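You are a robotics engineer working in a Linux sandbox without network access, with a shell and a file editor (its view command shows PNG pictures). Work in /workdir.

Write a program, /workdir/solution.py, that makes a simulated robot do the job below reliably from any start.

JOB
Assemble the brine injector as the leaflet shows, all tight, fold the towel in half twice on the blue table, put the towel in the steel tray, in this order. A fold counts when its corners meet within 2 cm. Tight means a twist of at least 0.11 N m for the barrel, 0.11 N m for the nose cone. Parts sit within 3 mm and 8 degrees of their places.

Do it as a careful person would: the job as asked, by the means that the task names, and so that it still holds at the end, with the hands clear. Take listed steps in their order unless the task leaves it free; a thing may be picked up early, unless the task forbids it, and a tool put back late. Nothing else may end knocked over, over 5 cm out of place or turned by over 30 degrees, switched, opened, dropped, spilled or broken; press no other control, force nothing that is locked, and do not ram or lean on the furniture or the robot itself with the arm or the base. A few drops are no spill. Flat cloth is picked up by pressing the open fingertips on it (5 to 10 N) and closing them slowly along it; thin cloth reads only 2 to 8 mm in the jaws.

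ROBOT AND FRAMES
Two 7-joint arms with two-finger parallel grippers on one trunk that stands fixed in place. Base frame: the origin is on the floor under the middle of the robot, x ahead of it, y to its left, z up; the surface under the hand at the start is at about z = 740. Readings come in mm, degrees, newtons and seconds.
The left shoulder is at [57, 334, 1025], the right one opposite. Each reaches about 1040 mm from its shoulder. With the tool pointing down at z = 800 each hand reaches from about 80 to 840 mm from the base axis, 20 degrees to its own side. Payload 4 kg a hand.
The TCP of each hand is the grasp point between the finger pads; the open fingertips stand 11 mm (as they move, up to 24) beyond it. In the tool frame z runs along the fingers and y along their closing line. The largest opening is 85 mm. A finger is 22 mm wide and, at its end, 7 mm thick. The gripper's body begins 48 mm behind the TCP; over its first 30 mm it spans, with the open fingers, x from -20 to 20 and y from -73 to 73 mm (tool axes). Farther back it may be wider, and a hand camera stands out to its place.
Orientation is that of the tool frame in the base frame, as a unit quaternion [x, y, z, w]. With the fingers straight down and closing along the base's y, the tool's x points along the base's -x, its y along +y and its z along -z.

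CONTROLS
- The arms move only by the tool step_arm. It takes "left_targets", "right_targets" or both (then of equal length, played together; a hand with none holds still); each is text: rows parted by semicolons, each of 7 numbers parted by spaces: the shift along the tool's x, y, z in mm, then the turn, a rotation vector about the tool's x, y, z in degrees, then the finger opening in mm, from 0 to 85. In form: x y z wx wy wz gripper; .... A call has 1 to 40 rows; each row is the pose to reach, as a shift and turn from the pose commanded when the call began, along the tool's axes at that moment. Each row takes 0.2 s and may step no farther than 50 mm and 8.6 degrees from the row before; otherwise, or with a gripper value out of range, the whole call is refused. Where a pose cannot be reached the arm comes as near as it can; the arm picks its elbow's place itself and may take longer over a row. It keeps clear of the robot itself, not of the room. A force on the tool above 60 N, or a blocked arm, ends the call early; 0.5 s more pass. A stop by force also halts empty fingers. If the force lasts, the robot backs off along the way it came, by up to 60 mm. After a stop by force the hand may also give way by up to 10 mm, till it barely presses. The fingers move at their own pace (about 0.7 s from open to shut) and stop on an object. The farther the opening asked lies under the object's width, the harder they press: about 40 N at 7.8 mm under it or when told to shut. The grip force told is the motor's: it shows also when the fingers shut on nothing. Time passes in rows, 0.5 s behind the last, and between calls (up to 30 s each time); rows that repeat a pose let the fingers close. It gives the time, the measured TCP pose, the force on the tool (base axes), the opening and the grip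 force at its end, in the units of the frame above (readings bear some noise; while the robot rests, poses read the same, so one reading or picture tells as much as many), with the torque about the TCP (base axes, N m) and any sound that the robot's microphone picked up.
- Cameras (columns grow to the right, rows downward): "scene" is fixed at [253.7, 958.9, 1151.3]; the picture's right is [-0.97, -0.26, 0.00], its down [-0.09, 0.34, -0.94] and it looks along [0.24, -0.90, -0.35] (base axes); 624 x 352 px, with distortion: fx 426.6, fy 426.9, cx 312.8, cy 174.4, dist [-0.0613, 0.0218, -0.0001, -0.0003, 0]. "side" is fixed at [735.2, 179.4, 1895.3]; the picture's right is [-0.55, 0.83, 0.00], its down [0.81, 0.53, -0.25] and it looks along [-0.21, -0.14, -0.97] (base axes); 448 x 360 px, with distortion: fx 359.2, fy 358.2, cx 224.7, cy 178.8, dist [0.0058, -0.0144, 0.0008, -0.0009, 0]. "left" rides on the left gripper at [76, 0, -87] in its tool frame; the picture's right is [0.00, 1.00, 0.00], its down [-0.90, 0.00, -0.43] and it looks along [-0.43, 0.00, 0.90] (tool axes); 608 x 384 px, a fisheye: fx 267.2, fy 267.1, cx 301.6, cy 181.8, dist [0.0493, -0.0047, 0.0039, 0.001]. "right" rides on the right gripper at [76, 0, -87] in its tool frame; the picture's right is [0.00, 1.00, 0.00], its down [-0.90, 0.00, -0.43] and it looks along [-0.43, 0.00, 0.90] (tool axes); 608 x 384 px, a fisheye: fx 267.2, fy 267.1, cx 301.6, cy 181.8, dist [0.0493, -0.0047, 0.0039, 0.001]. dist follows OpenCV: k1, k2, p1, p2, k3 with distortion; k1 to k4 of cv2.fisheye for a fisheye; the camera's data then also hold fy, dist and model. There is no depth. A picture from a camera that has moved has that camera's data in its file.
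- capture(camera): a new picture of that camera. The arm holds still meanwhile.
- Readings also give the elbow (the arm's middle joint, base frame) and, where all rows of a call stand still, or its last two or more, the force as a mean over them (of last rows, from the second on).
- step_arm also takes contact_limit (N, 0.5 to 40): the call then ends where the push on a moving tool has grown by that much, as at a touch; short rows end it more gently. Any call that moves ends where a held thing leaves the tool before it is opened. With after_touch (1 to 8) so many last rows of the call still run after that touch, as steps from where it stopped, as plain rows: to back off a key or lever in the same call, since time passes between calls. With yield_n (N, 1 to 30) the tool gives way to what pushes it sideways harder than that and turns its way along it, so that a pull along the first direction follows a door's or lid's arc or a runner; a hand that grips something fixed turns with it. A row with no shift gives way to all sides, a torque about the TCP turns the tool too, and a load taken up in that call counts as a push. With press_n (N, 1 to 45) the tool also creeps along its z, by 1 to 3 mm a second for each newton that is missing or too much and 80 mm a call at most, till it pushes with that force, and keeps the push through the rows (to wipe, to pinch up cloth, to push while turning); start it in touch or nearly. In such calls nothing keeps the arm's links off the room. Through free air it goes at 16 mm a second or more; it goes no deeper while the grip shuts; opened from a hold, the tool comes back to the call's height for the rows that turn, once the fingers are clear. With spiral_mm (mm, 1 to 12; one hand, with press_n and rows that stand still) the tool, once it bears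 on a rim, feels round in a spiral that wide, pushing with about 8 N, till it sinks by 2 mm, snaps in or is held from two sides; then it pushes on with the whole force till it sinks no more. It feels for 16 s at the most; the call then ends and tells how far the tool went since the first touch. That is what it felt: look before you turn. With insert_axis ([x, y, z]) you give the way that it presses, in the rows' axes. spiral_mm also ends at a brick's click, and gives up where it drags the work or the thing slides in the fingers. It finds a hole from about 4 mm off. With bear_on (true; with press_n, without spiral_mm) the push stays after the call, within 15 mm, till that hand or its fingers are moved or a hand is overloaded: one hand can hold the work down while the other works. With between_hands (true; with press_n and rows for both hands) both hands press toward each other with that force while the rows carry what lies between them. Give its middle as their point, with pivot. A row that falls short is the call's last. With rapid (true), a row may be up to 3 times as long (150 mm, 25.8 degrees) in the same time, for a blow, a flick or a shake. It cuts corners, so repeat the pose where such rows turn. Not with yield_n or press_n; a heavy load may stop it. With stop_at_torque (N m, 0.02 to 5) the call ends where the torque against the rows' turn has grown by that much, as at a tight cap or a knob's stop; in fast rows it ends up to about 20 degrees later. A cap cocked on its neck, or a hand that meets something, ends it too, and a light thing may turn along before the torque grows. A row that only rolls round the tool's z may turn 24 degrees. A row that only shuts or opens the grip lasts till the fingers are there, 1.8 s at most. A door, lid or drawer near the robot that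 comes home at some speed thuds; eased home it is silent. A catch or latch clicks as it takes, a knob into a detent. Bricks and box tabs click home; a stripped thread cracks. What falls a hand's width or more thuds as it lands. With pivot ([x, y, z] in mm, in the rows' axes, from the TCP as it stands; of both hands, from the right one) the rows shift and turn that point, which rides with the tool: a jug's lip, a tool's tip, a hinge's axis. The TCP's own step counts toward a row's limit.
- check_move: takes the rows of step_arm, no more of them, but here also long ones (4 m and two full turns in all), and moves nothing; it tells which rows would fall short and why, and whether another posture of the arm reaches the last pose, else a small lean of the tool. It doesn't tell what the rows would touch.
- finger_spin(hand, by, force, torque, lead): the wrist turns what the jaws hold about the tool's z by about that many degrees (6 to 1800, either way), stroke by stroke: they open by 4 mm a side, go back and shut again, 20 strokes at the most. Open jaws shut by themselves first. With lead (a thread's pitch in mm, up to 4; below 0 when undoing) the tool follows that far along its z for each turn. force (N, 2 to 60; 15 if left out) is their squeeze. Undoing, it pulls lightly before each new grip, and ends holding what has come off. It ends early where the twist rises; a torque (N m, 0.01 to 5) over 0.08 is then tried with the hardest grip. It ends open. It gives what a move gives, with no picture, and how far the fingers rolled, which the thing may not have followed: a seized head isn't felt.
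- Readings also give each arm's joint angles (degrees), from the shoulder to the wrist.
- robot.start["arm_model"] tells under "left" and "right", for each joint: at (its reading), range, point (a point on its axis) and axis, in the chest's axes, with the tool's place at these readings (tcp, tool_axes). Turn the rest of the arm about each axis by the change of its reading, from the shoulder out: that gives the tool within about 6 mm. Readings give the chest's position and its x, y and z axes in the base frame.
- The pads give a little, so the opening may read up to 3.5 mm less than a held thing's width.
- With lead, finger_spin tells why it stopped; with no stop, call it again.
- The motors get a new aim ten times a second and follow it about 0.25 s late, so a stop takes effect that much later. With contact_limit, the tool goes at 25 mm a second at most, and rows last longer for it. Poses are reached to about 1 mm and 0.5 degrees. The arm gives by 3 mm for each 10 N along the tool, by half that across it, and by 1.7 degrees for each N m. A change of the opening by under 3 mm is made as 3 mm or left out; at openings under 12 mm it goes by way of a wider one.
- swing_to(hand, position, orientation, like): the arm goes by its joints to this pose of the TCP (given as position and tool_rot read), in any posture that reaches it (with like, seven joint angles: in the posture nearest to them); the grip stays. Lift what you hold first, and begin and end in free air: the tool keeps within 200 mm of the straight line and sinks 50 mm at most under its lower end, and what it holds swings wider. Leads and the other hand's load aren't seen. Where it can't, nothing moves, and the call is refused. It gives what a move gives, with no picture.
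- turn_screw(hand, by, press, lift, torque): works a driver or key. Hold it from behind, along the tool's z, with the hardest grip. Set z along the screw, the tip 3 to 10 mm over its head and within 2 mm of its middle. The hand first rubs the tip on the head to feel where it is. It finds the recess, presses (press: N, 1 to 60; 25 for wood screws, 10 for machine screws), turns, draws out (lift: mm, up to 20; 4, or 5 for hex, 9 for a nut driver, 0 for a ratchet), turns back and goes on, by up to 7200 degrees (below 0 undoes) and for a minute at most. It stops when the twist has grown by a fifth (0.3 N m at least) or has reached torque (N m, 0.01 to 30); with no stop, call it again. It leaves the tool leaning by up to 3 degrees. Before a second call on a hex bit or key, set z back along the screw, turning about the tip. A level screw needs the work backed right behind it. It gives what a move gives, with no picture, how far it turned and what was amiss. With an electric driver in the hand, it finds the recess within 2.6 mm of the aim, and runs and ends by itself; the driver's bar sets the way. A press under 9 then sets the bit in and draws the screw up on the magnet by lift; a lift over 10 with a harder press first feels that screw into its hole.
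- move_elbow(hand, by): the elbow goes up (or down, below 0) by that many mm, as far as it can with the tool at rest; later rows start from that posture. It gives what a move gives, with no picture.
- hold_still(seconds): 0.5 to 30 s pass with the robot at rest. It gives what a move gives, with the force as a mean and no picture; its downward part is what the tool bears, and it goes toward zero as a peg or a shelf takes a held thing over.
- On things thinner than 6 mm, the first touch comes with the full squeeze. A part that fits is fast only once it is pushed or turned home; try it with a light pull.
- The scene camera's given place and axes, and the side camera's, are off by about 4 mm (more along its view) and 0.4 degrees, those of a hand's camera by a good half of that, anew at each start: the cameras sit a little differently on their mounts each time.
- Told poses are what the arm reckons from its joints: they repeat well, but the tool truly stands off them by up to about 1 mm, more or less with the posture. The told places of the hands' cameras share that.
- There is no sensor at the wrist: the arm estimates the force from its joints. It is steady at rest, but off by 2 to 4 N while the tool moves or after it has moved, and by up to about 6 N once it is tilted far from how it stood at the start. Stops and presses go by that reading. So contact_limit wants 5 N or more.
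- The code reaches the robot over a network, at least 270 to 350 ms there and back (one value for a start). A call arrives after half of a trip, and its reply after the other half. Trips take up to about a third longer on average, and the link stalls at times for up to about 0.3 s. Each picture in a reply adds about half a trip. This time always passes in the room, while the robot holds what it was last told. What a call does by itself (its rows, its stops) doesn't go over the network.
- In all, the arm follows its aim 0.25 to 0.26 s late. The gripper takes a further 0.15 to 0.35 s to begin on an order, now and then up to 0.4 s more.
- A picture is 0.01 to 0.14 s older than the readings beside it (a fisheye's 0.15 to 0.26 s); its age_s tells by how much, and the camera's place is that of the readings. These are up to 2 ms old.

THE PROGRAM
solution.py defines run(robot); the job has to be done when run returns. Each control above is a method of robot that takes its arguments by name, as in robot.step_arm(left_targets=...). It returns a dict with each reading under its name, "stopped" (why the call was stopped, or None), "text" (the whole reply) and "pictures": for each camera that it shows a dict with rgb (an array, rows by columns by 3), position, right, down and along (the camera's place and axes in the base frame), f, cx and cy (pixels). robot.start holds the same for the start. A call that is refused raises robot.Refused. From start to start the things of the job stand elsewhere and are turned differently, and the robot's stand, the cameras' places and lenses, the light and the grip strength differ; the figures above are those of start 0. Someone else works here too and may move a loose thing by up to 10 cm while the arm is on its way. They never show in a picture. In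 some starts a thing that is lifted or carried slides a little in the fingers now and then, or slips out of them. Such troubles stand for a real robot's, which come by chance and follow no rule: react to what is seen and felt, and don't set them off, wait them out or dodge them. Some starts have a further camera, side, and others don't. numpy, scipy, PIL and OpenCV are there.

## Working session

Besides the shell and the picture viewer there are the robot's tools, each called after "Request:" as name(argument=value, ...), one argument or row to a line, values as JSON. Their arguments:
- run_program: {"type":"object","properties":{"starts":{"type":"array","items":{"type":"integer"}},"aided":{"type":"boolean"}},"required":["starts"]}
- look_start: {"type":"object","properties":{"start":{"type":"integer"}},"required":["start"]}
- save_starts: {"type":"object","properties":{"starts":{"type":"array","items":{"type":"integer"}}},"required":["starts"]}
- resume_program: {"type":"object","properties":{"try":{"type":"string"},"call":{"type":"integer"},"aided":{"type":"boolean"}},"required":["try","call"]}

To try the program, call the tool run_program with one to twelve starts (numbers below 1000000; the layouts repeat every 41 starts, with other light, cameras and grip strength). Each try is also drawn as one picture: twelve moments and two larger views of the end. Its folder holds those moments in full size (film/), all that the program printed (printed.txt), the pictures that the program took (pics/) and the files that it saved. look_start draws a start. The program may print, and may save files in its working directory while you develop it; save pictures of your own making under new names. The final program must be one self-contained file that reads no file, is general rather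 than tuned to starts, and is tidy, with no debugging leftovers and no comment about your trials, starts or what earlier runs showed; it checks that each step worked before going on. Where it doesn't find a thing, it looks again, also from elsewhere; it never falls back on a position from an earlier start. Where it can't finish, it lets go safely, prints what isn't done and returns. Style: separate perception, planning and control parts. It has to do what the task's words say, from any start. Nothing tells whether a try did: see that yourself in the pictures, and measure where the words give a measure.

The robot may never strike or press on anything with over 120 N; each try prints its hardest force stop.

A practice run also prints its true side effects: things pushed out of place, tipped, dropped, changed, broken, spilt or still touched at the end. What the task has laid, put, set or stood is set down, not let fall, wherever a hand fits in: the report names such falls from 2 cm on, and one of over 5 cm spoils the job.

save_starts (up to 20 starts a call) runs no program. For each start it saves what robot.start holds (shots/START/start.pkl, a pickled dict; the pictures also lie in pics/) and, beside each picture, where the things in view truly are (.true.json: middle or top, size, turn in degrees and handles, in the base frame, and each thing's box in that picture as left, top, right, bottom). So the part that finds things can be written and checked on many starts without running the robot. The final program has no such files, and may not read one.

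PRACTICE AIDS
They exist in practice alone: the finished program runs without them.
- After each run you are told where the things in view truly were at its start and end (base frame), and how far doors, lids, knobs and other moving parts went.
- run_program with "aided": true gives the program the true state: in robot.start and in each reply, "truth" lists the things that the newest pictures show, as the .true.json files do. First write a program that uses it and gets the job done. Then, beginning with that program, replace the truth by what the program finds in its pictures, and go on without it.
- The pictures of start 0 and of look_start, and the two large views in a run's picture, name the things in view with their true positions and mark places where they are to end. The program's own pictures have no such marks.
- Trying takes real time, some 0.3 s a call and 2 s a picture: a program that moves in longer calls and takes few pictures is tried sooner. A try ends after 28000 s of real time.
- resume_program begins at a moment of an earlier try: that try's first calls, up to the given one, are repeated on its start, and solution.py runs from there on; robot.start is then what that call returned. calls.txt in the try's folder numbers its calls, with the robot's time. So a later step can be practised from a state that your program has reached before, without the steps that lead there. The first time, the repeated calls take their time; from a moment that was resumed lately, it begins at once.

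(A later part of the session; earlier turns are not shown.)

```bash
cd /workdir && cat src/h_plan2.py
```

```text
# ---------------------------------------------------------------------------
# Planning: how to hold a part
# ---------------------------------------------------------------------------

@dataclasses.dataclass(eq=False)
class Hold:
    tool: Pose  # in the part's frame
    width: float
    slant: tuple  # (azimuth, tilt) of the fingers against the part's axis
    backoff: float  # how far the open hand draws back till it is clear of the part
    cost: float


@dataclasses.dataclass
class Access:
    """The hand at a part, where it takes it up or lets it go."""

    hold: Hold
    part: Pose
    opening: float
    lift: float
    cost: float
    joints: np.ndarray = None  # rows: at the part, drawn back, lifted
    lean: tuple = (0, 0, 0)  # of the hand once it is drawn back

    @property
    def tool(self):
        return self.part @ self.hold.tool

    @property
    def back(self):
        return (self.tool @ Pose(-self.hold.backoff * Z)).turned(from_rotvec(self.lean))

    @property
    def over(self):
        return self.tool.shifted(self.lift * Z)

    @property
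    def stops(self):
        return list(zip((self.tool, self.back, self.over), self.joints))


def shortfall(value, enough):
    """From 1 at nothing to 0 at enough."""
    return np.maximum(1 - value / enough, 0) ** 2


@functools.cache
def holds_of(part):
    """The ways in which the pads get a fair hold of a part."""
    holds = {}
    tilts = (0, 12, 24, 35, 45, 55, 70, 90, 110, 135)[:8 if part.either_way_up else 10]
    for grip in part.grips:
        tip, line = fingertip(grip.width), lattice([0], [grip.wing], spaced(grip.low, grip.high, 0.5))
        azimuths = (90, 270) if grip.wing else range(0, 360, 30) if part.wings else (0,)
        spots = lattice(np.linspace(grip.high, grip.low, 5), (0, -7, 7), (2, 3.5, 5, 8, 12, 18))
        for slant in itertools.product(azimuths, {sign * tilt for tilt in tilts for sign in (1, -1)}):
            R = down(*slant)
            for height, aside, depth in spots:
                tool = Pose(vec(0, grip.wing, height) - R @ vec(aside, 0, tip - depth), R)
                local = tool.inverse() @ line
                touched = local[(np.abs(local[:, 0]) < 10) & (local[:, 2] < tip - 1) & (local[:, 2] > tip - 35)]
                key = (grip, slant, *np.rint(tool.p @ R / min(1.5, (grip.high - grip.low) / 7)))
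                if len(touched) < 7 or key in holds:
                    continue
                x, _, z = touched.mean(0)
                cost = (3 * shortfall(len(touched) / 2, 12) + shortfall(len(touched) / 2, 26) + (x / 8) ** 2
                        + max(tip - z - 16, 0) / 4 + abs(slant[1]) / 40 + 4 * (grip is not part.grips[0]))
                backoff = np.clip(tip - (tool.inverse() @ part.shape.vertices)[:, 2].min() + 25, 45, 95)
                holds[key] = Hold(tool, grip.width, slant, backoff, cost)
        for key in [key for key in holds if key[0] is grip]:
            balls = placed_at(hand_balls(grip.width + 2), [holds[key].tool])[0]
            if (part.shape.distance(balls[:, :3]) - balls[:, 3] * np.where(balls[:, 3] > 5, 1.15, 1)).min() < 0.5:
                del holds[key]
    return list(holds.values())


def end_holds_of(part):
    """Holds from end to end, which are good only for putting a lying part elsewhere."""
    length, R = part.shape.height, down(0, 90) @ turn(Z, 90)
    return [Hold(Pose(part.shape.middle - R @ vec(aside, 0, fingertip(length) - depth), R), length, (), 55, 8 - depth / 2 + abs(aside) / 4)
            for aside in range(-8, 9, 2) for depth in (2, 4) if length < 72]


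def likenesses(part, pose, either_way=True):
    """The poses in which a part looks the same; the first has its y level."""
    if part.wings:
        return [pose @ Pose(np.zeros(3), turn(Z, spin)) for spin in (0, 180)]
    poses = [pose] + [pose @ Pose(part.shape.height * Z, turn(Y, 180))] * (part.either_way_up and either_way)
    return [one @ Pose(np.zeros(3), turn(Z, bearing(one.R[2]) + spin)) for one in poses for spin in range(0, 360, 15)]


class Station:
    """One end of a transfer: the poses a part may have there, and how far it is lifted from them."""

    LEVELS = ("table", "board")

    def __init__(self, planner, arm, part, poses, lift=40.0, costs=0.0):
        self.planner, self.arm, self.part, self.poses, self.lift = planner, arm, part, poses, lift
        self.costs = np.zeros(len(poses)) + costs
        self.p, self.R = np.array([pose.p for pose in poses]), np.array([pose.R for pose in poses])
        self.guesses = {}

    def guess(self, holds):
        """For each hold and pose a first guess of the cost, from the arm's reach and the table alone."""
        fresh = {hold.slant: hold for hold in sorted(holds, key=lambda hold: -hold.cost) if hold.slant not in self.guesses}
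        for slant, hold in fresh.items():
            tools = [pose @ hold.tool for pose in self.poses]
            spans = np.array([norm(t.p - self.arm.kinematics.hand * t.R[:, 2] - self.arm.kinematics.shoulder) for t in tools])
            usable = np.flatnonzero((spans < 760) & (self.R[:, 2] @ hold.tool.R[:, 2] < 0.3))
            cost = np.full(len(tools), np.inf)
            if len(usable):
                cost[usable] = np.minimum(self.arm.kinematics.postures([tools[i] for i in usable])[1].min(1), 8)
            self.guesses[slant] = cost + self.costs + self.skew(self.R @ hold.tool.R)
        lowest = [self.p[:, 2] + ((hold.tool @ hand_balls(hold.width)[:, :3]) @ self.R[:, 2].T - hand_balls(hold.width)[:, 3:]).min(0)
                  for hold in holds]
        return np.where(np.array(lowest) > TABLE_Z + 1, [self.guesses[hold.slant] for hold in holds], np.inf)

    @staticmethod
    def skew(R):
        """What it costs that the fingers don't close on a level line."""
        return (R[:, 2, 1] / 0.25) ** 2

    def crowding(self, opening, p, R, shifts):
        """What it costs that the hand comes near things, at these poses and shifted from them."""
        balls = hand_balls(opening) + np.outer(hand_balls(opening)[:, 3] > 20, (0, 0, 0, 7))
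        balls = np.concatenate([placed(balls, p + shift, R) for shift in shifts], 1)
        levels = gaps(balls, [self.planner.things[name] for name in self.LEVELS], 6).min(1)
        others = gaps(balls, self.planner.obstacles(*self.LEVELS, "towel", self.part.name), 8).min(1)
        towel = gaps(balls, [self.planner.things["towel"]], 10).min(1)
        cost = 2 * shortfall(levels, 6) + 4 * shortfall(others, 8) + np.minimum(1 - towel / 10, 2)
        return np.where((levels > 1) & (others > 1.2), cost, np.inf)

    def best(self, hold, guesses):
        """The cheapest access with this hold, or None."""
        rows = np.argsort(guesses)[:min(np.isfinite(guesses).sum(), 48)]
        p, R = self.p[rows] + self.R[rows] @ hold.tool.p, self.R[rows] @ hold.tool.R
        cost = self.crowding(hold.width, p, R, [rise * Z for rise in (0, min(15, self.lift), self.lift / 2, self.lift)])
        rows, p, R, cost = (values[np.isfinite(cost)] for values in (rows, p, R, cost))
        if not len(rows):
            return None
        back = [-way * R[:, :, 2] for way in (0, 10, 22, hold.backoff)]
        openings = np.minimum(hold.width + vec(13, 6), 85)
        spread = np.array([self.crowding(opening, p, R, back) + extra for opening, extra in zip(openings, (0, 1.5))])
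        cost = cost + spread.min(0) + self.skew(R)
        for i in np.argsort(cost + guesses[rows])[:4]:
            access = Access(hold, self.poses[rows[i]], openings[spread[:, i].argmin()], self.lift, cost[i] + self.costs[rows[i]])
            if np.isfinite(cost[i]):
                access.joints, strain = self.planner.posture(self.arm, [access.tool, access.back, access.over])
                if np.isfinite(strain):
                    return dataclasses.replace(access, cost=access.cost + strain)
        return None


def plan_transfer(holds, stations, patience=40):
    """The cheapest accesses to the stations that share one hold, or None."""
    guesses = [station.guess(holds) for station in stations]
    bounds = np.array([hold.cost for hold in holds]) + sum(guess.min(1) for guess in guesses)
    best, least = None, np.inf
    for i in np.argsort(bounds):
        patience -= best is not None
        if bounds[i] >= least - 0.2 or not patience:
            break
        accesses = []
        for station, guess in zip(stations, guesses):
            if None not in accesses:
                accesses.append(station.best(holds[i], guess[i]))
        cost = np.inf if None in accesses else holds[i].cost + sum(access.cost for access in accesses)
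        if cost < least:
            best, least = accesses, cost
    return best, least


def matched(part, old, new):
    """Of the poses in which the part looks as at the new one, that nearest to the old."""
    if part.wings:
        return min(likenesses(part, new), key=lambda pose: old.gap(pose)[1])
    axis = new.R[:, 2] * (np.sign(new.R[:, 2] @ old.R[:, 2]) if part.either_way_up else 1)
    R = align(old.R[:, 2], axis) @ old.R
    return Pose(new @ part.shape.middle - R @ part.shape.middle, R)


def seat_pose(part, stand):
    return stand.pose @ Pose(vec(part.place, 0, part.seat))


def seat_station(planner, arm, part):
    pose = seat_pose(part, planner.things["stand"]).shifted(part.slide * Z)
    return Station(planner, arm, part, likenesses(part, pose, False), part.depth + 35)


def pick_station(planner, arm, part, pose):
    """A part that is on its way on to its seat has to be lifted right off."""
    above = pose @ part.shape.middle - seat_pose(part, planner.things["stand"]) @ part.shape.middle
    threaded = norm(above[:2]) < 6 and above[2] > -4
    return Station(planner, arm, part, likenesses(part, pose), 40 + threaded * max(part.entry - part.seat - above[2], 0))


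def plan_spin(planner, arm, part, pose):
    """The access from straight above to a part on its thread, or None. Leaning as it rises spares the arm's reach."""
    hold = min((hold for hold in holds_of(part) if hold.slant == (0, 0) and abs(hold.tool.p[0]) < 1), key=lambda hold: hold.cost)
    lean = 7 * unit(np.cross(Z, arm.kinematics.shoulder - pose.p))
    accesses = [Access(hold, spun, hold.width + 16, 10, 0, lean=lean) for spun in likenesses(part, pose, False)]
    for access in accesses:
        access.joints, access.cost = planner.posture(arm, [access.tool, access.back, access.over])
    return min((access for access in accesses if access.joints is not None), key=lambda access: access.cost, default=None)


def free_spot(things, part):
    """A place on the table with room round it and in easy reach."""
    spots = things["stand"].pose @ lattice(range(-260, 61, 15), range(-230, 331, 15), [8])
    others = [body for name, body in things.items() if name not in ("table", "table top", part.name)]
    room = gaps(np.pad(spots, ((0, 0), (0, 1))), others, 150) - part.shape.extent
    rim = (TABLE_TOP.vertices.max(0) - np.abs(things["table top"].pose.inverse() @ spots))[:, :2].min(1) - part.shape.extent
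    cost = 12 * shortfall(room, 65) + 12 * shortfall(rim, 55) + np.linalg.norm((spots - vec(490, 280, 0))[:, :2] / (90, 200), axis=1)
    return spots[cost.argmin()]


def rest_station(planner, arm, part):
    """Ways to set a part down in a free place, at what it costs the first arm to get it from there on to its seat."""
    spot, seat, poses, costs = free_spot(planner.things, part), seat_station(planner, planner.arms[0], part), [], []
    lies = [(np.eye(3), 2.0 * (part.shape.height > 45))]
    lies += [(turn(Z, yaw) @ turn(Y, 90), 6.0 * part.wings) for yaw in range(0, 180 if part.either_way_up else 360, 45)]
    for R, risk in lies:
        pick = pick_station(planner, seat.arm, part, resting(part, spot, R, TABLE_Z))
        poses += pick.poses
        costs += [risk + min(plan_transfer(holds_of(part), [pick, seat], 8)[1], 30)] * len(pick.poses)
    return Station(planner, arm, part, poses, costs=costs)


@dataclasses.dataclass
class Transfer:
    arm: Arm
    part: Part
    pick: Access
    place: Access
    kind: str  # "seat", "aside", or "push" with the fingers shut


def plan_push(planner, arm, part):
    """Pushing a part along with the shut fingers, out of a tight spot to where it can be taken, or None."""
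    body, options = planner.things[part.name], []
    station, points = pick_station(planner, arm, part, body.pose), body.pose @ part.shape.samples(6)
    shut, floor = Hold(Pose(np.zeros(3)), 0.0, (), 70, 0), level_under(body.middle, planner.things)
    for angle, length in itertools.product(range(0, 360, 30), (25, 42)):
        way = planner.things["stand"].pose.R @ heading(angle)
        track = np.pad(points + np.linspace(0, length, 8)[:, None, None] * way, ((0, 0), (0, 0), (0, 1)))
        rubbing = -gaps(track + (0, 0, 2, 0), planner.obstacles(part.name, "towel"), 0).min()
        behind = vec(*body.middle[:2], floor + 3.5) - (((body.middle - points) @ way).max() + 13) * way
        tools = [Pose(behind + aside * np.cross(Z, way), down(bearing(way) + yaw)) @ Pose(-fingertip(0) * Z)
                 for aside in range(-10, 11) for yaw in (90, 270)]
        shifts = [*np.outer((15, 40, 70), Z), *np.outer(np.linspace(0, length + 5, 8), way), (length + 5) * way + 40 * Z]
        costs = station.crowding(0.0, np.array([t.p for t in tools]), np.array([t.R for t in tools]), shifts)
        shift = length * way
        options += [(cost + rubbing + norm((t.p - behind)[:2]) / 5 + length / 20, t, shift) for cost, t in zip(costs, tools) if rubbing < 7]
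    tried = []
    for cost, tool, shift in sorted(options, key=lambda option: option[0]):
        joints, _ = planner.posture(arm, [tool, tool.shifted(70 * Z), tool.shifted(shift)]) if cost < np.inf else (None, 0)
        if joints is not None and not any(shift is other for other in tried):
            tried.append(shift)
            moved, hold = body.pose.shifted(shift), dataclasses.replace(shut, tool=body.pose.inverse() @ tool)
            if plan_transfer(holds_of(part) + end_holds_of(part), [pick_station(planner, arm, part, moved)], 1)[0]:
                return Transfer(arm, part, *(Access(hold, pose, 0.0, 70, cost, joints) for pose in (body.pose, moved)), "push")
    return None


def plan_step(planner, arm, part, loose, final):
    """The next transfer towards getting a part on to its seat (final) or just elsewhere, or None.

    It may be a detour by a free place, the removal of a loose neighbour that is in the way, or a push."""
    def pick(subject):
        return pick_station(planner, arm, subject, planner.things[subject.name].pose)

    def detour(subject):
        return plan_transfer(holds_of(subject) + end_holds_of(subject), [pick(subject), rest_station(planner, arm, subject)])

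    def distance(other):
        return planner.things[other.name].distance(planner.things[part.name].pose @ part.shape.vertices).min()

    direct, cost = plan_transfer(holds_of(part), [pick(part), seat_station(planner, arm, part)]) if final else (None, np.inf)
    aside, total = detour(part) if cost > 9 else (None, np.inf)
    if direct or aside:
        return Transfer(arm, part, *aside, "aside") if total + 2 < cost else Transfer(arm, part, *direct, "seat")
    for other in sorted((other for other in loose if other is not part and other.name in planner.things), key=distance):
        aside = distance(other) < 25 and detour(other)[0]
        if aside:
            return Transfer(arm, other, *aside, "aside")
    return plan_push(planner, arm, part)
```

```bash
cd /workdir && cat src/g_towel.py src/h_plan3.py
```

```text
# ---------------------------------------------------------------------------
# Perception: the towel
# ---------------------------------------------------------------------------

TOWEL_SIDE, TOWEL_CELL = 300.0, 37.5


@dataclasses.dataclass(eq=False)
class Corner:
    """A corner of the towel. Its two hems leave it along sides[0] and sides[1], anticlockwise and clockwise."""

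    point: np.ndarray
    sides: np.ndarray
    index: int
    score: float


@dataclasses.dataclass(eq=False)
class Hem:
    """A stretch of an outline, and the corner or None at each end."""

    indices: np.ndarray
    length: float
    ends: tuple


class Outline:
    """The towel's outline in one view, laid on the table's plane and run through anticlockwise."""

    STEP = 1.5

    def __init__(self, view, things, centre, reach=330.0):
        self.view, self.level = view, TABLE_Z + 2
        self.points, self.bends, self.corners, self.area = np.zeros((0, 3)), [], [], 0.0
        grid = np.stack(np.meshgrid(*[np.arange(-reach, reach, self.STEP)] * 2, [0], indexing="ij"), -1)[:, :, 0]
        grid += vec(*centre[:2], self.level)
        others = [body for name, body in things.items() if name not in ("table", "table top", "towel", "tray")]
        self.open = np.float32(view.without(*others).open_to_view & ~view.silhouette(others, 1))
        self.top = things["table top"]
        stripes, white = self.value("stripe", grid), self.value("white", grid)
        before_tray = sample(np.float32(view.silhouette([things["tray"]], 5)), view.project(grid)) > 0
        cloth = np.where(before_tray, cv2.morphologyEx(stripes, cv2.MORPH_CLOSE, disc(18)),
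                         cv2.GaussianBlur(self.value("cloth", grid), (0, 0), 1.0)) > 0.5
        cloth = cv2.morphologyEx(np.uint8(cloth & self.in_view(grid)), cv2.MORPH_OPEN, disc(2))
        count, labels = cv2.connectedComponents(cloth)
        striped = ndimage.sum(np.minimum(*(cv2.blur(layer, (17, 17)) for layer in (stripes, white))), labels, range(count))
        if count < 2 or striped[1:].max() < 150:
            return
        contour = max(cv2.findContours(np.uint8(labels == 1 + striped[1:].argmax()), cv2.RETR_EXTERNAL, cv2.CHAIN_APPROX_NONE)[0], key=len)
        self.area = cv2.contourArea(contour) * self.STEP ** 2
        self.trace(grid[contour[:, 0, 1], contour[:, 0, 0]])
        self.find_hems()
        self.find_corners()

    def value(self, colour, points):
        return sample(self.view.likeness(colour), self.view.project(points))

    def in_view(self, points):
        return (sample(self.open, self.view.project(points)) > 0.9) & (self.top.distance(points) < 4)

    def trace(self, ring):
        """Lay evenly spaced points on the edge of the cloth."""
        ring = ring[::-1] if np.cross(ring, np.roll(ring, -1, 0))[:, 2].sum() < 0 else ring
        for settle in (True, False):
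            ring = ndimage.gaussian_filter1d(ring, 1.5, axis=0, mode="wrap")
            run = np.append(0, np.cumsum(np.linalg.norm(np.roll(ring, -1, 0) - ring, axis=1)))
            ring = np.stack([np.interp(np.arange(0, run[-1], self.STEP), run, np.append(k, k[0])) for k in ring.T], 1)
            self.normals = np.cross(units(ndimage.gaussian_filter1d(ring, 3, axis=0, order=1, mode="wrap")), Z)
            if settle:
                inside = self.value("cloth", ring[:, None] + self.normals[:, None] * np.linspace(-3.5, 3.5, 15)[:, None])
                ring = ring + self.normals * (7.5 * inside.mean(1) - 3.75)[:, None]
        self.points = ring
        self.free = self.in_view(ring[:, None] + 7 * self.normals[:, None])[:, 0]

    def find_hems(self):
        """Along a hem a stripe runs half a cell inside the edge."""
        depths = np.arange(2, 36.0)
        band = self.value("stripe", self.points[:, None] - self.normals[:, None] * depths[:, None])
        band = ndimage.uniform_filter(band, (int(24 / self.STEP), 3), mode=("wrap", "nearest"))
        contrast = band[:, 11:22] - np.maximum(band[:, 2:13], band[:, 20:31])
        self.hem = (contrast.max(1) > 0.3) & self.free

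    def stretch(self, index, way, start, end):
        """Indices of the outline's points from start to end millimetres along it."""
        return (index + way * np.arange(int(start / self.STEP), int(end / self.STEP) + 1)) % len(self.points)

    def side(self, indices):
        """A point on the line through these points, and its direction."""
        points = self.points[indices]
        direction = np.linalg.svd(points - points.mean(0))[2][0]
        return points.mean(0), direction * np.sign(direction @ (points[-1] - points[0]))

    def find_corners(self):
        near, far = int(6 / self.STEP), int(30 / self.STEP)
        ahead, behind = (np.roll(self.points, -k * far, 0) - np.roll(self.points, -k * near, 0) for k in (1, -1))
        bend = ndimage.gaussian_filter1d(signed_angles(-behind, ahead, Z), 2, mode="wrap")
        for index in np.flatnonzero((bend == ndimage.maximum_filter1d(bend, far, mode="wrap")) & (bend > 50) & (bend < 135)):
            arms = [self.stretch(index, way, 6, 33) for way in (1, -1)]
            (p, a), (q, b) = (self.side(arm) for arm in arms)
            if self.free[np.concatenate(arms)].mean() > 0.75 and np.cross(a, b)[2] > 0.6:
                point = p + a * np.cross(q - p, b)[2] / np.cross(a, b)[2]
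                self.corners.append(Corner(point, np.array([a, b]), index, self.corner_score(point, a, b)))
        self.bends = sorted(self.corners, key=lambda corner: -corner.score)
        self.corners = [corner for corner in self.bends if corner.score > 0.7]

    def corner_score(self, point, a, b):
        """How well the stripes near a bend of the outline match those at a corner of the towel."""
        cells = lattice(*[np.arange(3, 40, 1.5)] * 2)
        pattern = under(np.abs(cells - TOWEL_CELL / 2).min(1), 4.2, 2)
        scales = lattice(*[(0.8, 0.9, 1.0, 1.1)] * 2)
        seen = self.value("stripe", point + (scales[:, None] * cells) @ np.array([a, b]))
        return float(max(np.corrcoef(pattern, row + 1e-3 * cells[:, 0] / 40)[0, 1] for row in seen))

    def hems(self):
        """The stretches of the outline that are one hem each."""
        count = len(self.points)
        bent = np.abs(signed_angles(*(np.roll(self.normals, k * int(12 / self.STEP), 0) for k in (1, -1)), Z)) > 55
        good = self.hem.copy()
        for corner in self.corners:
            good[self.stretch(corner.index, 1, -35, 35)], bent[self.stretch(corner.index, 1, -30, 30)] = True, False
        bridge = int(18 / self.STEP) | 1
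        good = ndimage.minimum_filter1d(ndimage.maximum_filter1d(good, bridge, mode="wrap"), bridge, mode="wrap") & ~bent
        at = {corner.index: corner for corner in self.corners}
        good[list(at)] = False
        breaks = np.flatnonzero(~good)
        return [Hem(np.arange(a, b + 1) % count, (b - a) * self.STEP, (at.get(a), at.get(b % count)))
                for a, b in zip(breaks, np.append(breaks[1:], breaks[:1] + count)) if (b - a) * self.STEP > 30]

    def between_stripes(self, index):
        """The index nearest to this one that lies midway between two stripes that cross the hem."""
        indices = self.stretch(index, 1, -TOWEL_CELL, TOWEL_CELL)
        depths = vec(5, 8, 11, 28, 32, 36)[:, None]
        redness = self.value("stripe", self.points[indices, None] - self.normals[indices, None] * depths).mean(1)
        places = np.linspace(-1, 1, len(indices))
        phase = np.angle(-((redness - redness.mean()) * np.exp(2j * np.pi * places)).sum())
        return (index + round(phase / (2 * np.pi) * TOWEL_CELL / self.STEP)) % len(self.points)

    def hem_middles(self):
        """The middle of each hem that lies open that far from a corner, and the hem's direction; found by its stripes."""
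        middles = []
        for hem in self.hems():
            anchors = [(corner, way) for corner, way in zip(hem.ends, (1, -1)) if corner]
            if anchors and hem.length > TOWEL_SIDE / 2 + 22:
                corner, way = max(anchors, key=lambda anchor: anchor[0].score)
                index = corner.index
                for _ in range(4):
                    index = self.between_stripes(index + way * int(TOWEL_CELL / self.STEP))
                run = self.points[index] - corner.point
                if abs(norm(run) - TOWEL_SIDE / 2) < 17:
                    middles.append((self.points[index], way * unit(run)))
        return middles

    def rectangle(self):
        """The rectangle that fits best: its pose (x along it), its length and width, and the outline's share on it."""
        yaw = np.angle(((self.normals[:, 0] + 1j * self.normals[:, 1]) ** 4).sum(), deg=True) / 4
        ways = np.array([heading(yaw + 90 * i) for i in range(4)])
        reaches = np.array([np.median(self.points[np.argsort(self.normals @ way)[-len(self.points) // 7:]] @ way) for way in ways])
        sizes, middle = reaches[:2] + reaches[2:], (reaches[:2] - reaches[2:]) / 2 @ ways[:2]
        share = (np.abs((self.points @ ways.T - reaches).max(1)) < 10).mean()
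        return on_table(*middle[:2], yaw + 90 * sizes.argmax()), sizes.max(), sizes.min(), share

    def shows_folds(self, count):
        """Whether this is the outline of a towel that is folded in half once, or twice."""
        _, length, width, share = self.rectangle()
        return abs(length - TOWEL_SIDE / count + 6) < 24 and abs(width - TOWEL_SIDE / 2 + 6) < 24 and share > 0.75

    def lies_in(self, tray):
        return (np.abs(tray.pose.inverse() @ self.points) < TRAY.vertices.max(0) + 3).all(1).mean() > 0.97

    def body(self, height):
        (x, y), sizes, yaw = cv2.minAreaRect(np.float32(self.points[:, :2]))
        return Body(Shape(Box(vec(*sizes, 0) / -2, vec(*sizes, 2 * height) / 2)), on_table(x, y, yaw))

    def likeness_near(self, point, view):
        """How well a later view agrees with this one round a point (1 at best), or None where it shows too little."""
        spots = vec(*point[:2], self.level) + lattice(*[np.arange(-51, 52, 3.0)] * 2, [0])[None]
        seen = self.in_view(spots) & (sample(np.float32(view.open_to_view), view.project(spots)) > 0.9)
        if seen.sum() < 150:
            return None

        def pattern(view, spots):
            layers = np.array([sample(view.likeness(colour), view.project(spots))[seen] for colour in ("stripe", "cloth")])
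            return unit((layers - layers.mean(1, keepdims=True)).ravel())

        before = pattern(self.view, spots)
        return max(before @ pattern(view, spots + shift) for shift in lattice(*[(-6, -3, 0, 3, 6)] * 2, [0]))


# ---------------------------------------------------------------------------
# Planning: how to handle the towel
# ---------------------------------------------------------------------------

INSET, ASIDE = 28.0, 22.0  # of a nip from the cloth's edges, along and across the closing line
FULL_SPAN = TOWEL_SIDE - 2 * ASIDE - 4
SLIP = 50.0  # how far the cloth is dragged as it is laid
LAST_LEAN = 25.0


@dataclasses.dataclass
class Nip:
    """Where the fingertips hold the cloth. They close along the outward direction; the hand leans that way."""

    point: np.ndarray
    outward: np.ndarray
    lean: float = 0.0

    def tool(self, side, pitch):
        R = turn(np.cross(Z, self.outward), self.lean) @ down(bearing(self.outward) + 90 * side, pitch)
        return Pose(self.point - fingertip(0) * R[:, 2] + 11 * abs(math.sin(math.radians(pitch))) * Z, R)


def abreast(middle, outward, span, lean=0.0, count=2):
    """Nips side by side, from the right to the left of the outward direction."""
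    return [Nip(middle + k * span * np.cross(Z, outward), outward, lean) for k in ((-0.5, 0.5) if count == 2 else (0,))]


@dataclasses.dataclass
class Handling:
    """The stages, each a list of nips, through which the cloth is taken."""

    stages: list
    cost: float
    folding: bool = False


@dataclasses.dataclass
class Course:
    """One hand's share in handling the cloth: a pose above the first nip, one for each stage, and one drawn back."""

    arm: Arm
    poses: list
    way: list  # the same in shorter steps, each with its joint angles and the room that the arm takes up
    joints: np.ndarray
    cost: float
    bulk: np.ndarray


def courses_for(planner, arm, nips, opening, counts):
    """The ways in which one arm can pinch the cloth at the first of these nips and take it through the others."""
    courses, rise = [], level_under(nips[0].point, planner.things) - TABLE_Z
    nips = [Nip(nips[0].point + (rise + 6 * (rise > 0)) * Z, nips[0].outward), *nips[1:]]
    for side, pitch in itertools.product((1, -1), (0, 14, -14, 26)):
        poses = [nip.tool(side, pitch) for nip in nips]
        poses = [poses[0].shifted(70 * Z), *poses, poses[-1] @ Pose(-55 * Z)]
        way = [poses[0], *through(poses, counts)]
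        joints, strain = planner.posture(arm, way)
        if joints is None:
            continue
        balls = [placed_at(hand_balls(width), part) for width, part in ((opening, way[:counts[0] + 1]), (20, way[counts[0]:]))]
        room = min(gaps(b, planner.obstacles("table", "towel"), 25).min() for b in balls)
        if room > 5:
            cost = strain + abs(pitch) / 14 + 4 * shortfall(room, 25) + np.abs(joints[0] - arm.joints).max() / 150
            courses.append(Course(arm, poses, way, joints, cost, arm.bulk(way, joints, 20)))
    return courses


def plan_handling(planner, options, opening):
    """The cheapest of these handlings that the arms can do, and its courses, one for each nip."""
    best, least, patience = (None, None), np.inf, 10
    for option in sorted(options, key=lambda option: option.cost):
        patience -= least < np.inf
        if option.cost >= least - 2 or not patience:
            break
        hands = list(zip(*option.stages))
        counts = [2, *paces([[nip.tool(1, 0) for nip in nips] for nips in hands], 60, 20), 1]
        for arms in itertools.permutations(planner.arms, len(hands)):
            for courses in itertools.product(*(courses_for(planner, *pair, opening, counts) for pair in zip(arms, hands))):
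                total = option.cost + sum(course.cost for course in courses)
                if total < least and len(courses) == 2:
                    room = apart(courses[0].bulk, courses[1].bulk).min()
                    total += 4 * shortfall(room, 45) if room > 12 else np.inf
                if total < least:
                    best, least = (option, courses), total
    return best


class Floor:
    """How unwelcome the towel is at each spot of the table's front part."""

    STEP = 6.0

    def __init__(self, things):
        self.table, self.stand = things["table top"].pose, things["stand"].pose.p
        self.spots = np.stack(np.meshgrid(*(np.arange(*ends, self.STEP) for ends in ((-480, 300), (-600, 500))), [0], indexing="ij"), -1)[:, :, 0]
        self.cost = 0.7 * shortfall(np.maximum(self.spots[..., 0] + 375, 0), 50)
        for name, weight, margin in (("stand", 6, 45), ("leaflet", 2, 40), ("tray", 1, 20), ("board", 1, 20)):
            if name in things:
                corners = self.table.inverse() @ (things[name].pose @ things[name].shape.vertices) - self.spots[0, 0]
                free = cv2.fillConvexPoly(np.ones(self.cost.shape, np.uint8), cv2.convexHull(np.int32(corners[:, 1::-1] / self.STEP)), 0)
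                self.cost += weight * shortfall(self.STEP * cv2.distanceTransform(free, cv2.DIST_L2, 5), margin)
        self.home = np.zeros(3)
        self.place = functools.cache(self.place)
        self.home = self.place(0, 340, 340, 0)[0]

    def place(self, yaw, length, width, pull=1.0):
        """The middle of the best place for a rectangle that runs this way, and its cost."""
        way = heading(yaw)
        offsets = lattice(*[np.arange(-42, 43) * self.STEP] * 2, [0]) @ self.table.R.T
        inside = (np.abs(offsets @ way) < length / 2) & (np.abs(offsets @ np.cross(Z, way)) < width / 2)
        cost = cv2.filter2D(self.cost, -1, np.float64(inside.reshape(85, 85)), borderType=cv2.BORDER_REPLICATE) * self.STEP ** 2 / 2500
        cost += pull * (np.linalg.norm(self.table @ self.spots - self.home, axis=-1) / 100) ** 2
        cost += (np.maximum((self.table @ self.spots)[..., 0] + offsets[inside, 0].max() - 660, 0) / 50) ** 2
        cost[(self.spots[..., 0] > -80) | (np.abs(self.spots[..., 1]) > 200)] = np.inf
        best = np.unravel_index(cost.argmin(), cost.shape)
        return self.table @ self.spots[best], float(cost[best])


def hem_nip(outline, index):
    """The nip inside a point of the outline."""
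    _, along = outline.side(outline.stretch(index, 1, -15, 15))
    outward = np.cross(along, Z)
    return Nip(vec(*outline.points[index, :2], TABLE_Z) - INSET * outward, outward)


def corner_nip(corner, hem):
    """The nip at a corner that closes across one of its hems (0 or 1)."""
    outward = np.cross(corner.sides[hem], Z) * (1, -1)[hem]
    return Nip(vec(*corner.point[:2], TABLE_Z) + ASIDE * corner.sides[hem] + INSET * corner.sides[1 - hem], outward)


def hang_and_draw(nips, span, drop, way, end, lean, clearance, last_lean):
    """The stages of lifting the cloth by these nips till it hangs free (by drop), then drawing it out this way to the end."""
    outward = nips[0].outward if len(nips) == 1 else unit(np.cross(nips[1].point - nips[0].point, Z))
    middle, top = np.mean([nip.point for nip in nips], axis=0), end - (drop + SLIP) * way + drop * Z
    early = min(max(drop - 170, 0) / 180, 0.5)
    hanging = middle + early * (top - middle) * [1, 1, 0] + ((1 - early / 4) * drop + clearance) * Z
    stages = [(hanging, turn(Z, early * wrap(bearing(way) - bearing(outward))) @ outward, 0), (top + clearance * Z, way, lean),
              (top + 15 * Z, way, lean), (top + SLIP * way - 22 * Z, way, lean), (end + 10 * Z, way, last_lean)]
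    return [nips, [Nip(nip.point + 40 * Z, nip.outward) for nip in nips],
            *(abreast(point, direction, span, leaning, len(nips)) for point, direction, leaning in stages)]


def layings(floor, nips, span, drop, width, cost=0.0):
    """Options for laying the cloth out anew on the table."""
    options = []
    for way in map(heading, range(0, 360, 30)):
        middle, crowding = floor.place(bearing(way), 20 * round(drop / 20) + 80, width)
        for lean in (0, 30, 55)[:1 + (drop > 200) + (drop > 300)]:
            stages = hang_and_draw(nips, span, drop, way, middle + way * (drop / 2 + 8), lean, 15 if drop > 200 else 30, LAST_LEAN)
            track = np.array([[nip.point for nip in stage] for stage in stages])
            track = np.linspace(track[:-1], track[1:], 5)
            swing = angle_between(sum(nip.outward for nip in nips), way)
            nearness = shortfall(np.linalg.norm((track - floor.stand)[..., :2], axis=-1).min() - 60, 80)
            askew = abs(way[0] * way[1]) * (8 if width > 300 and drop > 200 else 2)
            options.append(Handling(stages, cost + crowding + askew + swing / 60 + lean / 60 + 10 * nearness))
    return options


def spreadings(floor, outline):
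    """Options for getting the towel flatter: two hands on a long stretch of hem, else one on a corner."""
    options = []
    for hem in outline.hems():
        first, second = (corner_nip(corner, i) if corner else hem_nip(outline, hem.indices[index])
                         for i, (corner, index) in enumerate(zip(hem.ends, (14, -15))))
        span = FULL_SPAN if all(hem.ends) else min(max(0.97 * norm(second.point - first.point), 0.83 * (hem.length - 42)), FULL_SPAN)
        if span > (80 if any(hem.ends) else 130):
            cost = 15 + (FULL_SPAN - span) / 18 + 2.5 * hem.ends.count(None)
            options += layings(floor, [first, second], span, math.hypot(262, FULL_SPAN - span), 330, cost)
    tips = [(bend.point, -unit(bend.sides.sum(0)), 1 - bend.score) for bend in outline.bends[:4]]
    middle = outline.points.mean(0)
    farthest = outline.points[(np.linalg.norm(outline.points - middle, axis=1) * outline.free).argmax()]
    for point, outward, doubt in [*tips, (farthest, unit(farthest - middle), 1.0)]:
        options += layings(floor, [Nip(vec(*point[:2], TABLE_Z) - 38 * outward, outward)], 0, 385, 220, 31 + 20 * doubt)
    return options


def halvings(floor, right, left, span, width):
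    """Options for folding the cloth along the line through two nips, by lifting it there and laying it down doubled."""
    return [dataclasses.replace(option, folding=True)
            for nips in ([right, left], [Nip(nip.point, -nip.outward) for nip in (left, right)]) for option in layings(floor, nips, span, TOWEL_SIDE / 2 - 20, width)]


def first_folds(floor, outline):
    options = []
    for (p, a), (q, b) in itertools.combinations(outline.hem_middles(), 2):
        across = unit(q - p)
        if 262 < norm(q - p) < 320 and a @ b < -0.9 and abs((q - p) @ unit(a - b)) < 22:
            nips = [Nip(vec(*point[:2], TABLE_Z), np.cross(across, Z)) for point in (p + ASIDE * across, q - ASIDE * across)]
            options += halvings(floor, *nips, FULL_SPAN, 330)
    return options


def edge_nips(outline, direction, span=0.0):
    """Nips at that edge of the folded towel which faces this way, and how far the cloth would hang from them."""
    pose, *sizes, _ = outline.rectangle()
    outward, size = max(((sign * pose.R[:, i], size) for i, size in enumerate(sizes) for sign in (1, -1)),
                        key=lambda side: side[0] @ direction)
    return abreast(pose.p + (size / 2 - INSET) * outward, outward, span, 0, 1 + (span > 0)), size - INSET - 15


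def second_folds(floor, outline, spine):
    """Options for the second fold; the last resort is to lay the towel elsewhere by the spine of its first."""
    pose, _, width, _ = outline.rectangle()
    nips, drop = edge_nips(outline, spine, FULL_SPAN)
    return (halvings(floor, *abreast(pose.p, pose.R[:, 0], width - 2 * ASIDE), width - 2 * ASIDE - 2, 180)
            + layings(floor, nips, FULL_SPAN, drop, 330, 25))


def stowings(tray, outline, spine):
    """Options for drawing the folded towel into the tray by the spine of its last fold."""
    nips, drop = edge_nips(outline, spine)
    ways = [(sign * tray.pose.R[:, i], reach, 3.0 * i) for i, reach in enumerate((58, 52)) for sign in (1, -1)]
    return [Handling(hang_and_draw(nips, 0, drop, way, tray.pose.p + reach * way + 5 * Z, 0, 55, 8),
                     cost + angle_between(nips[0].outward, way) / 60) for way, reach, cost in ways]
```

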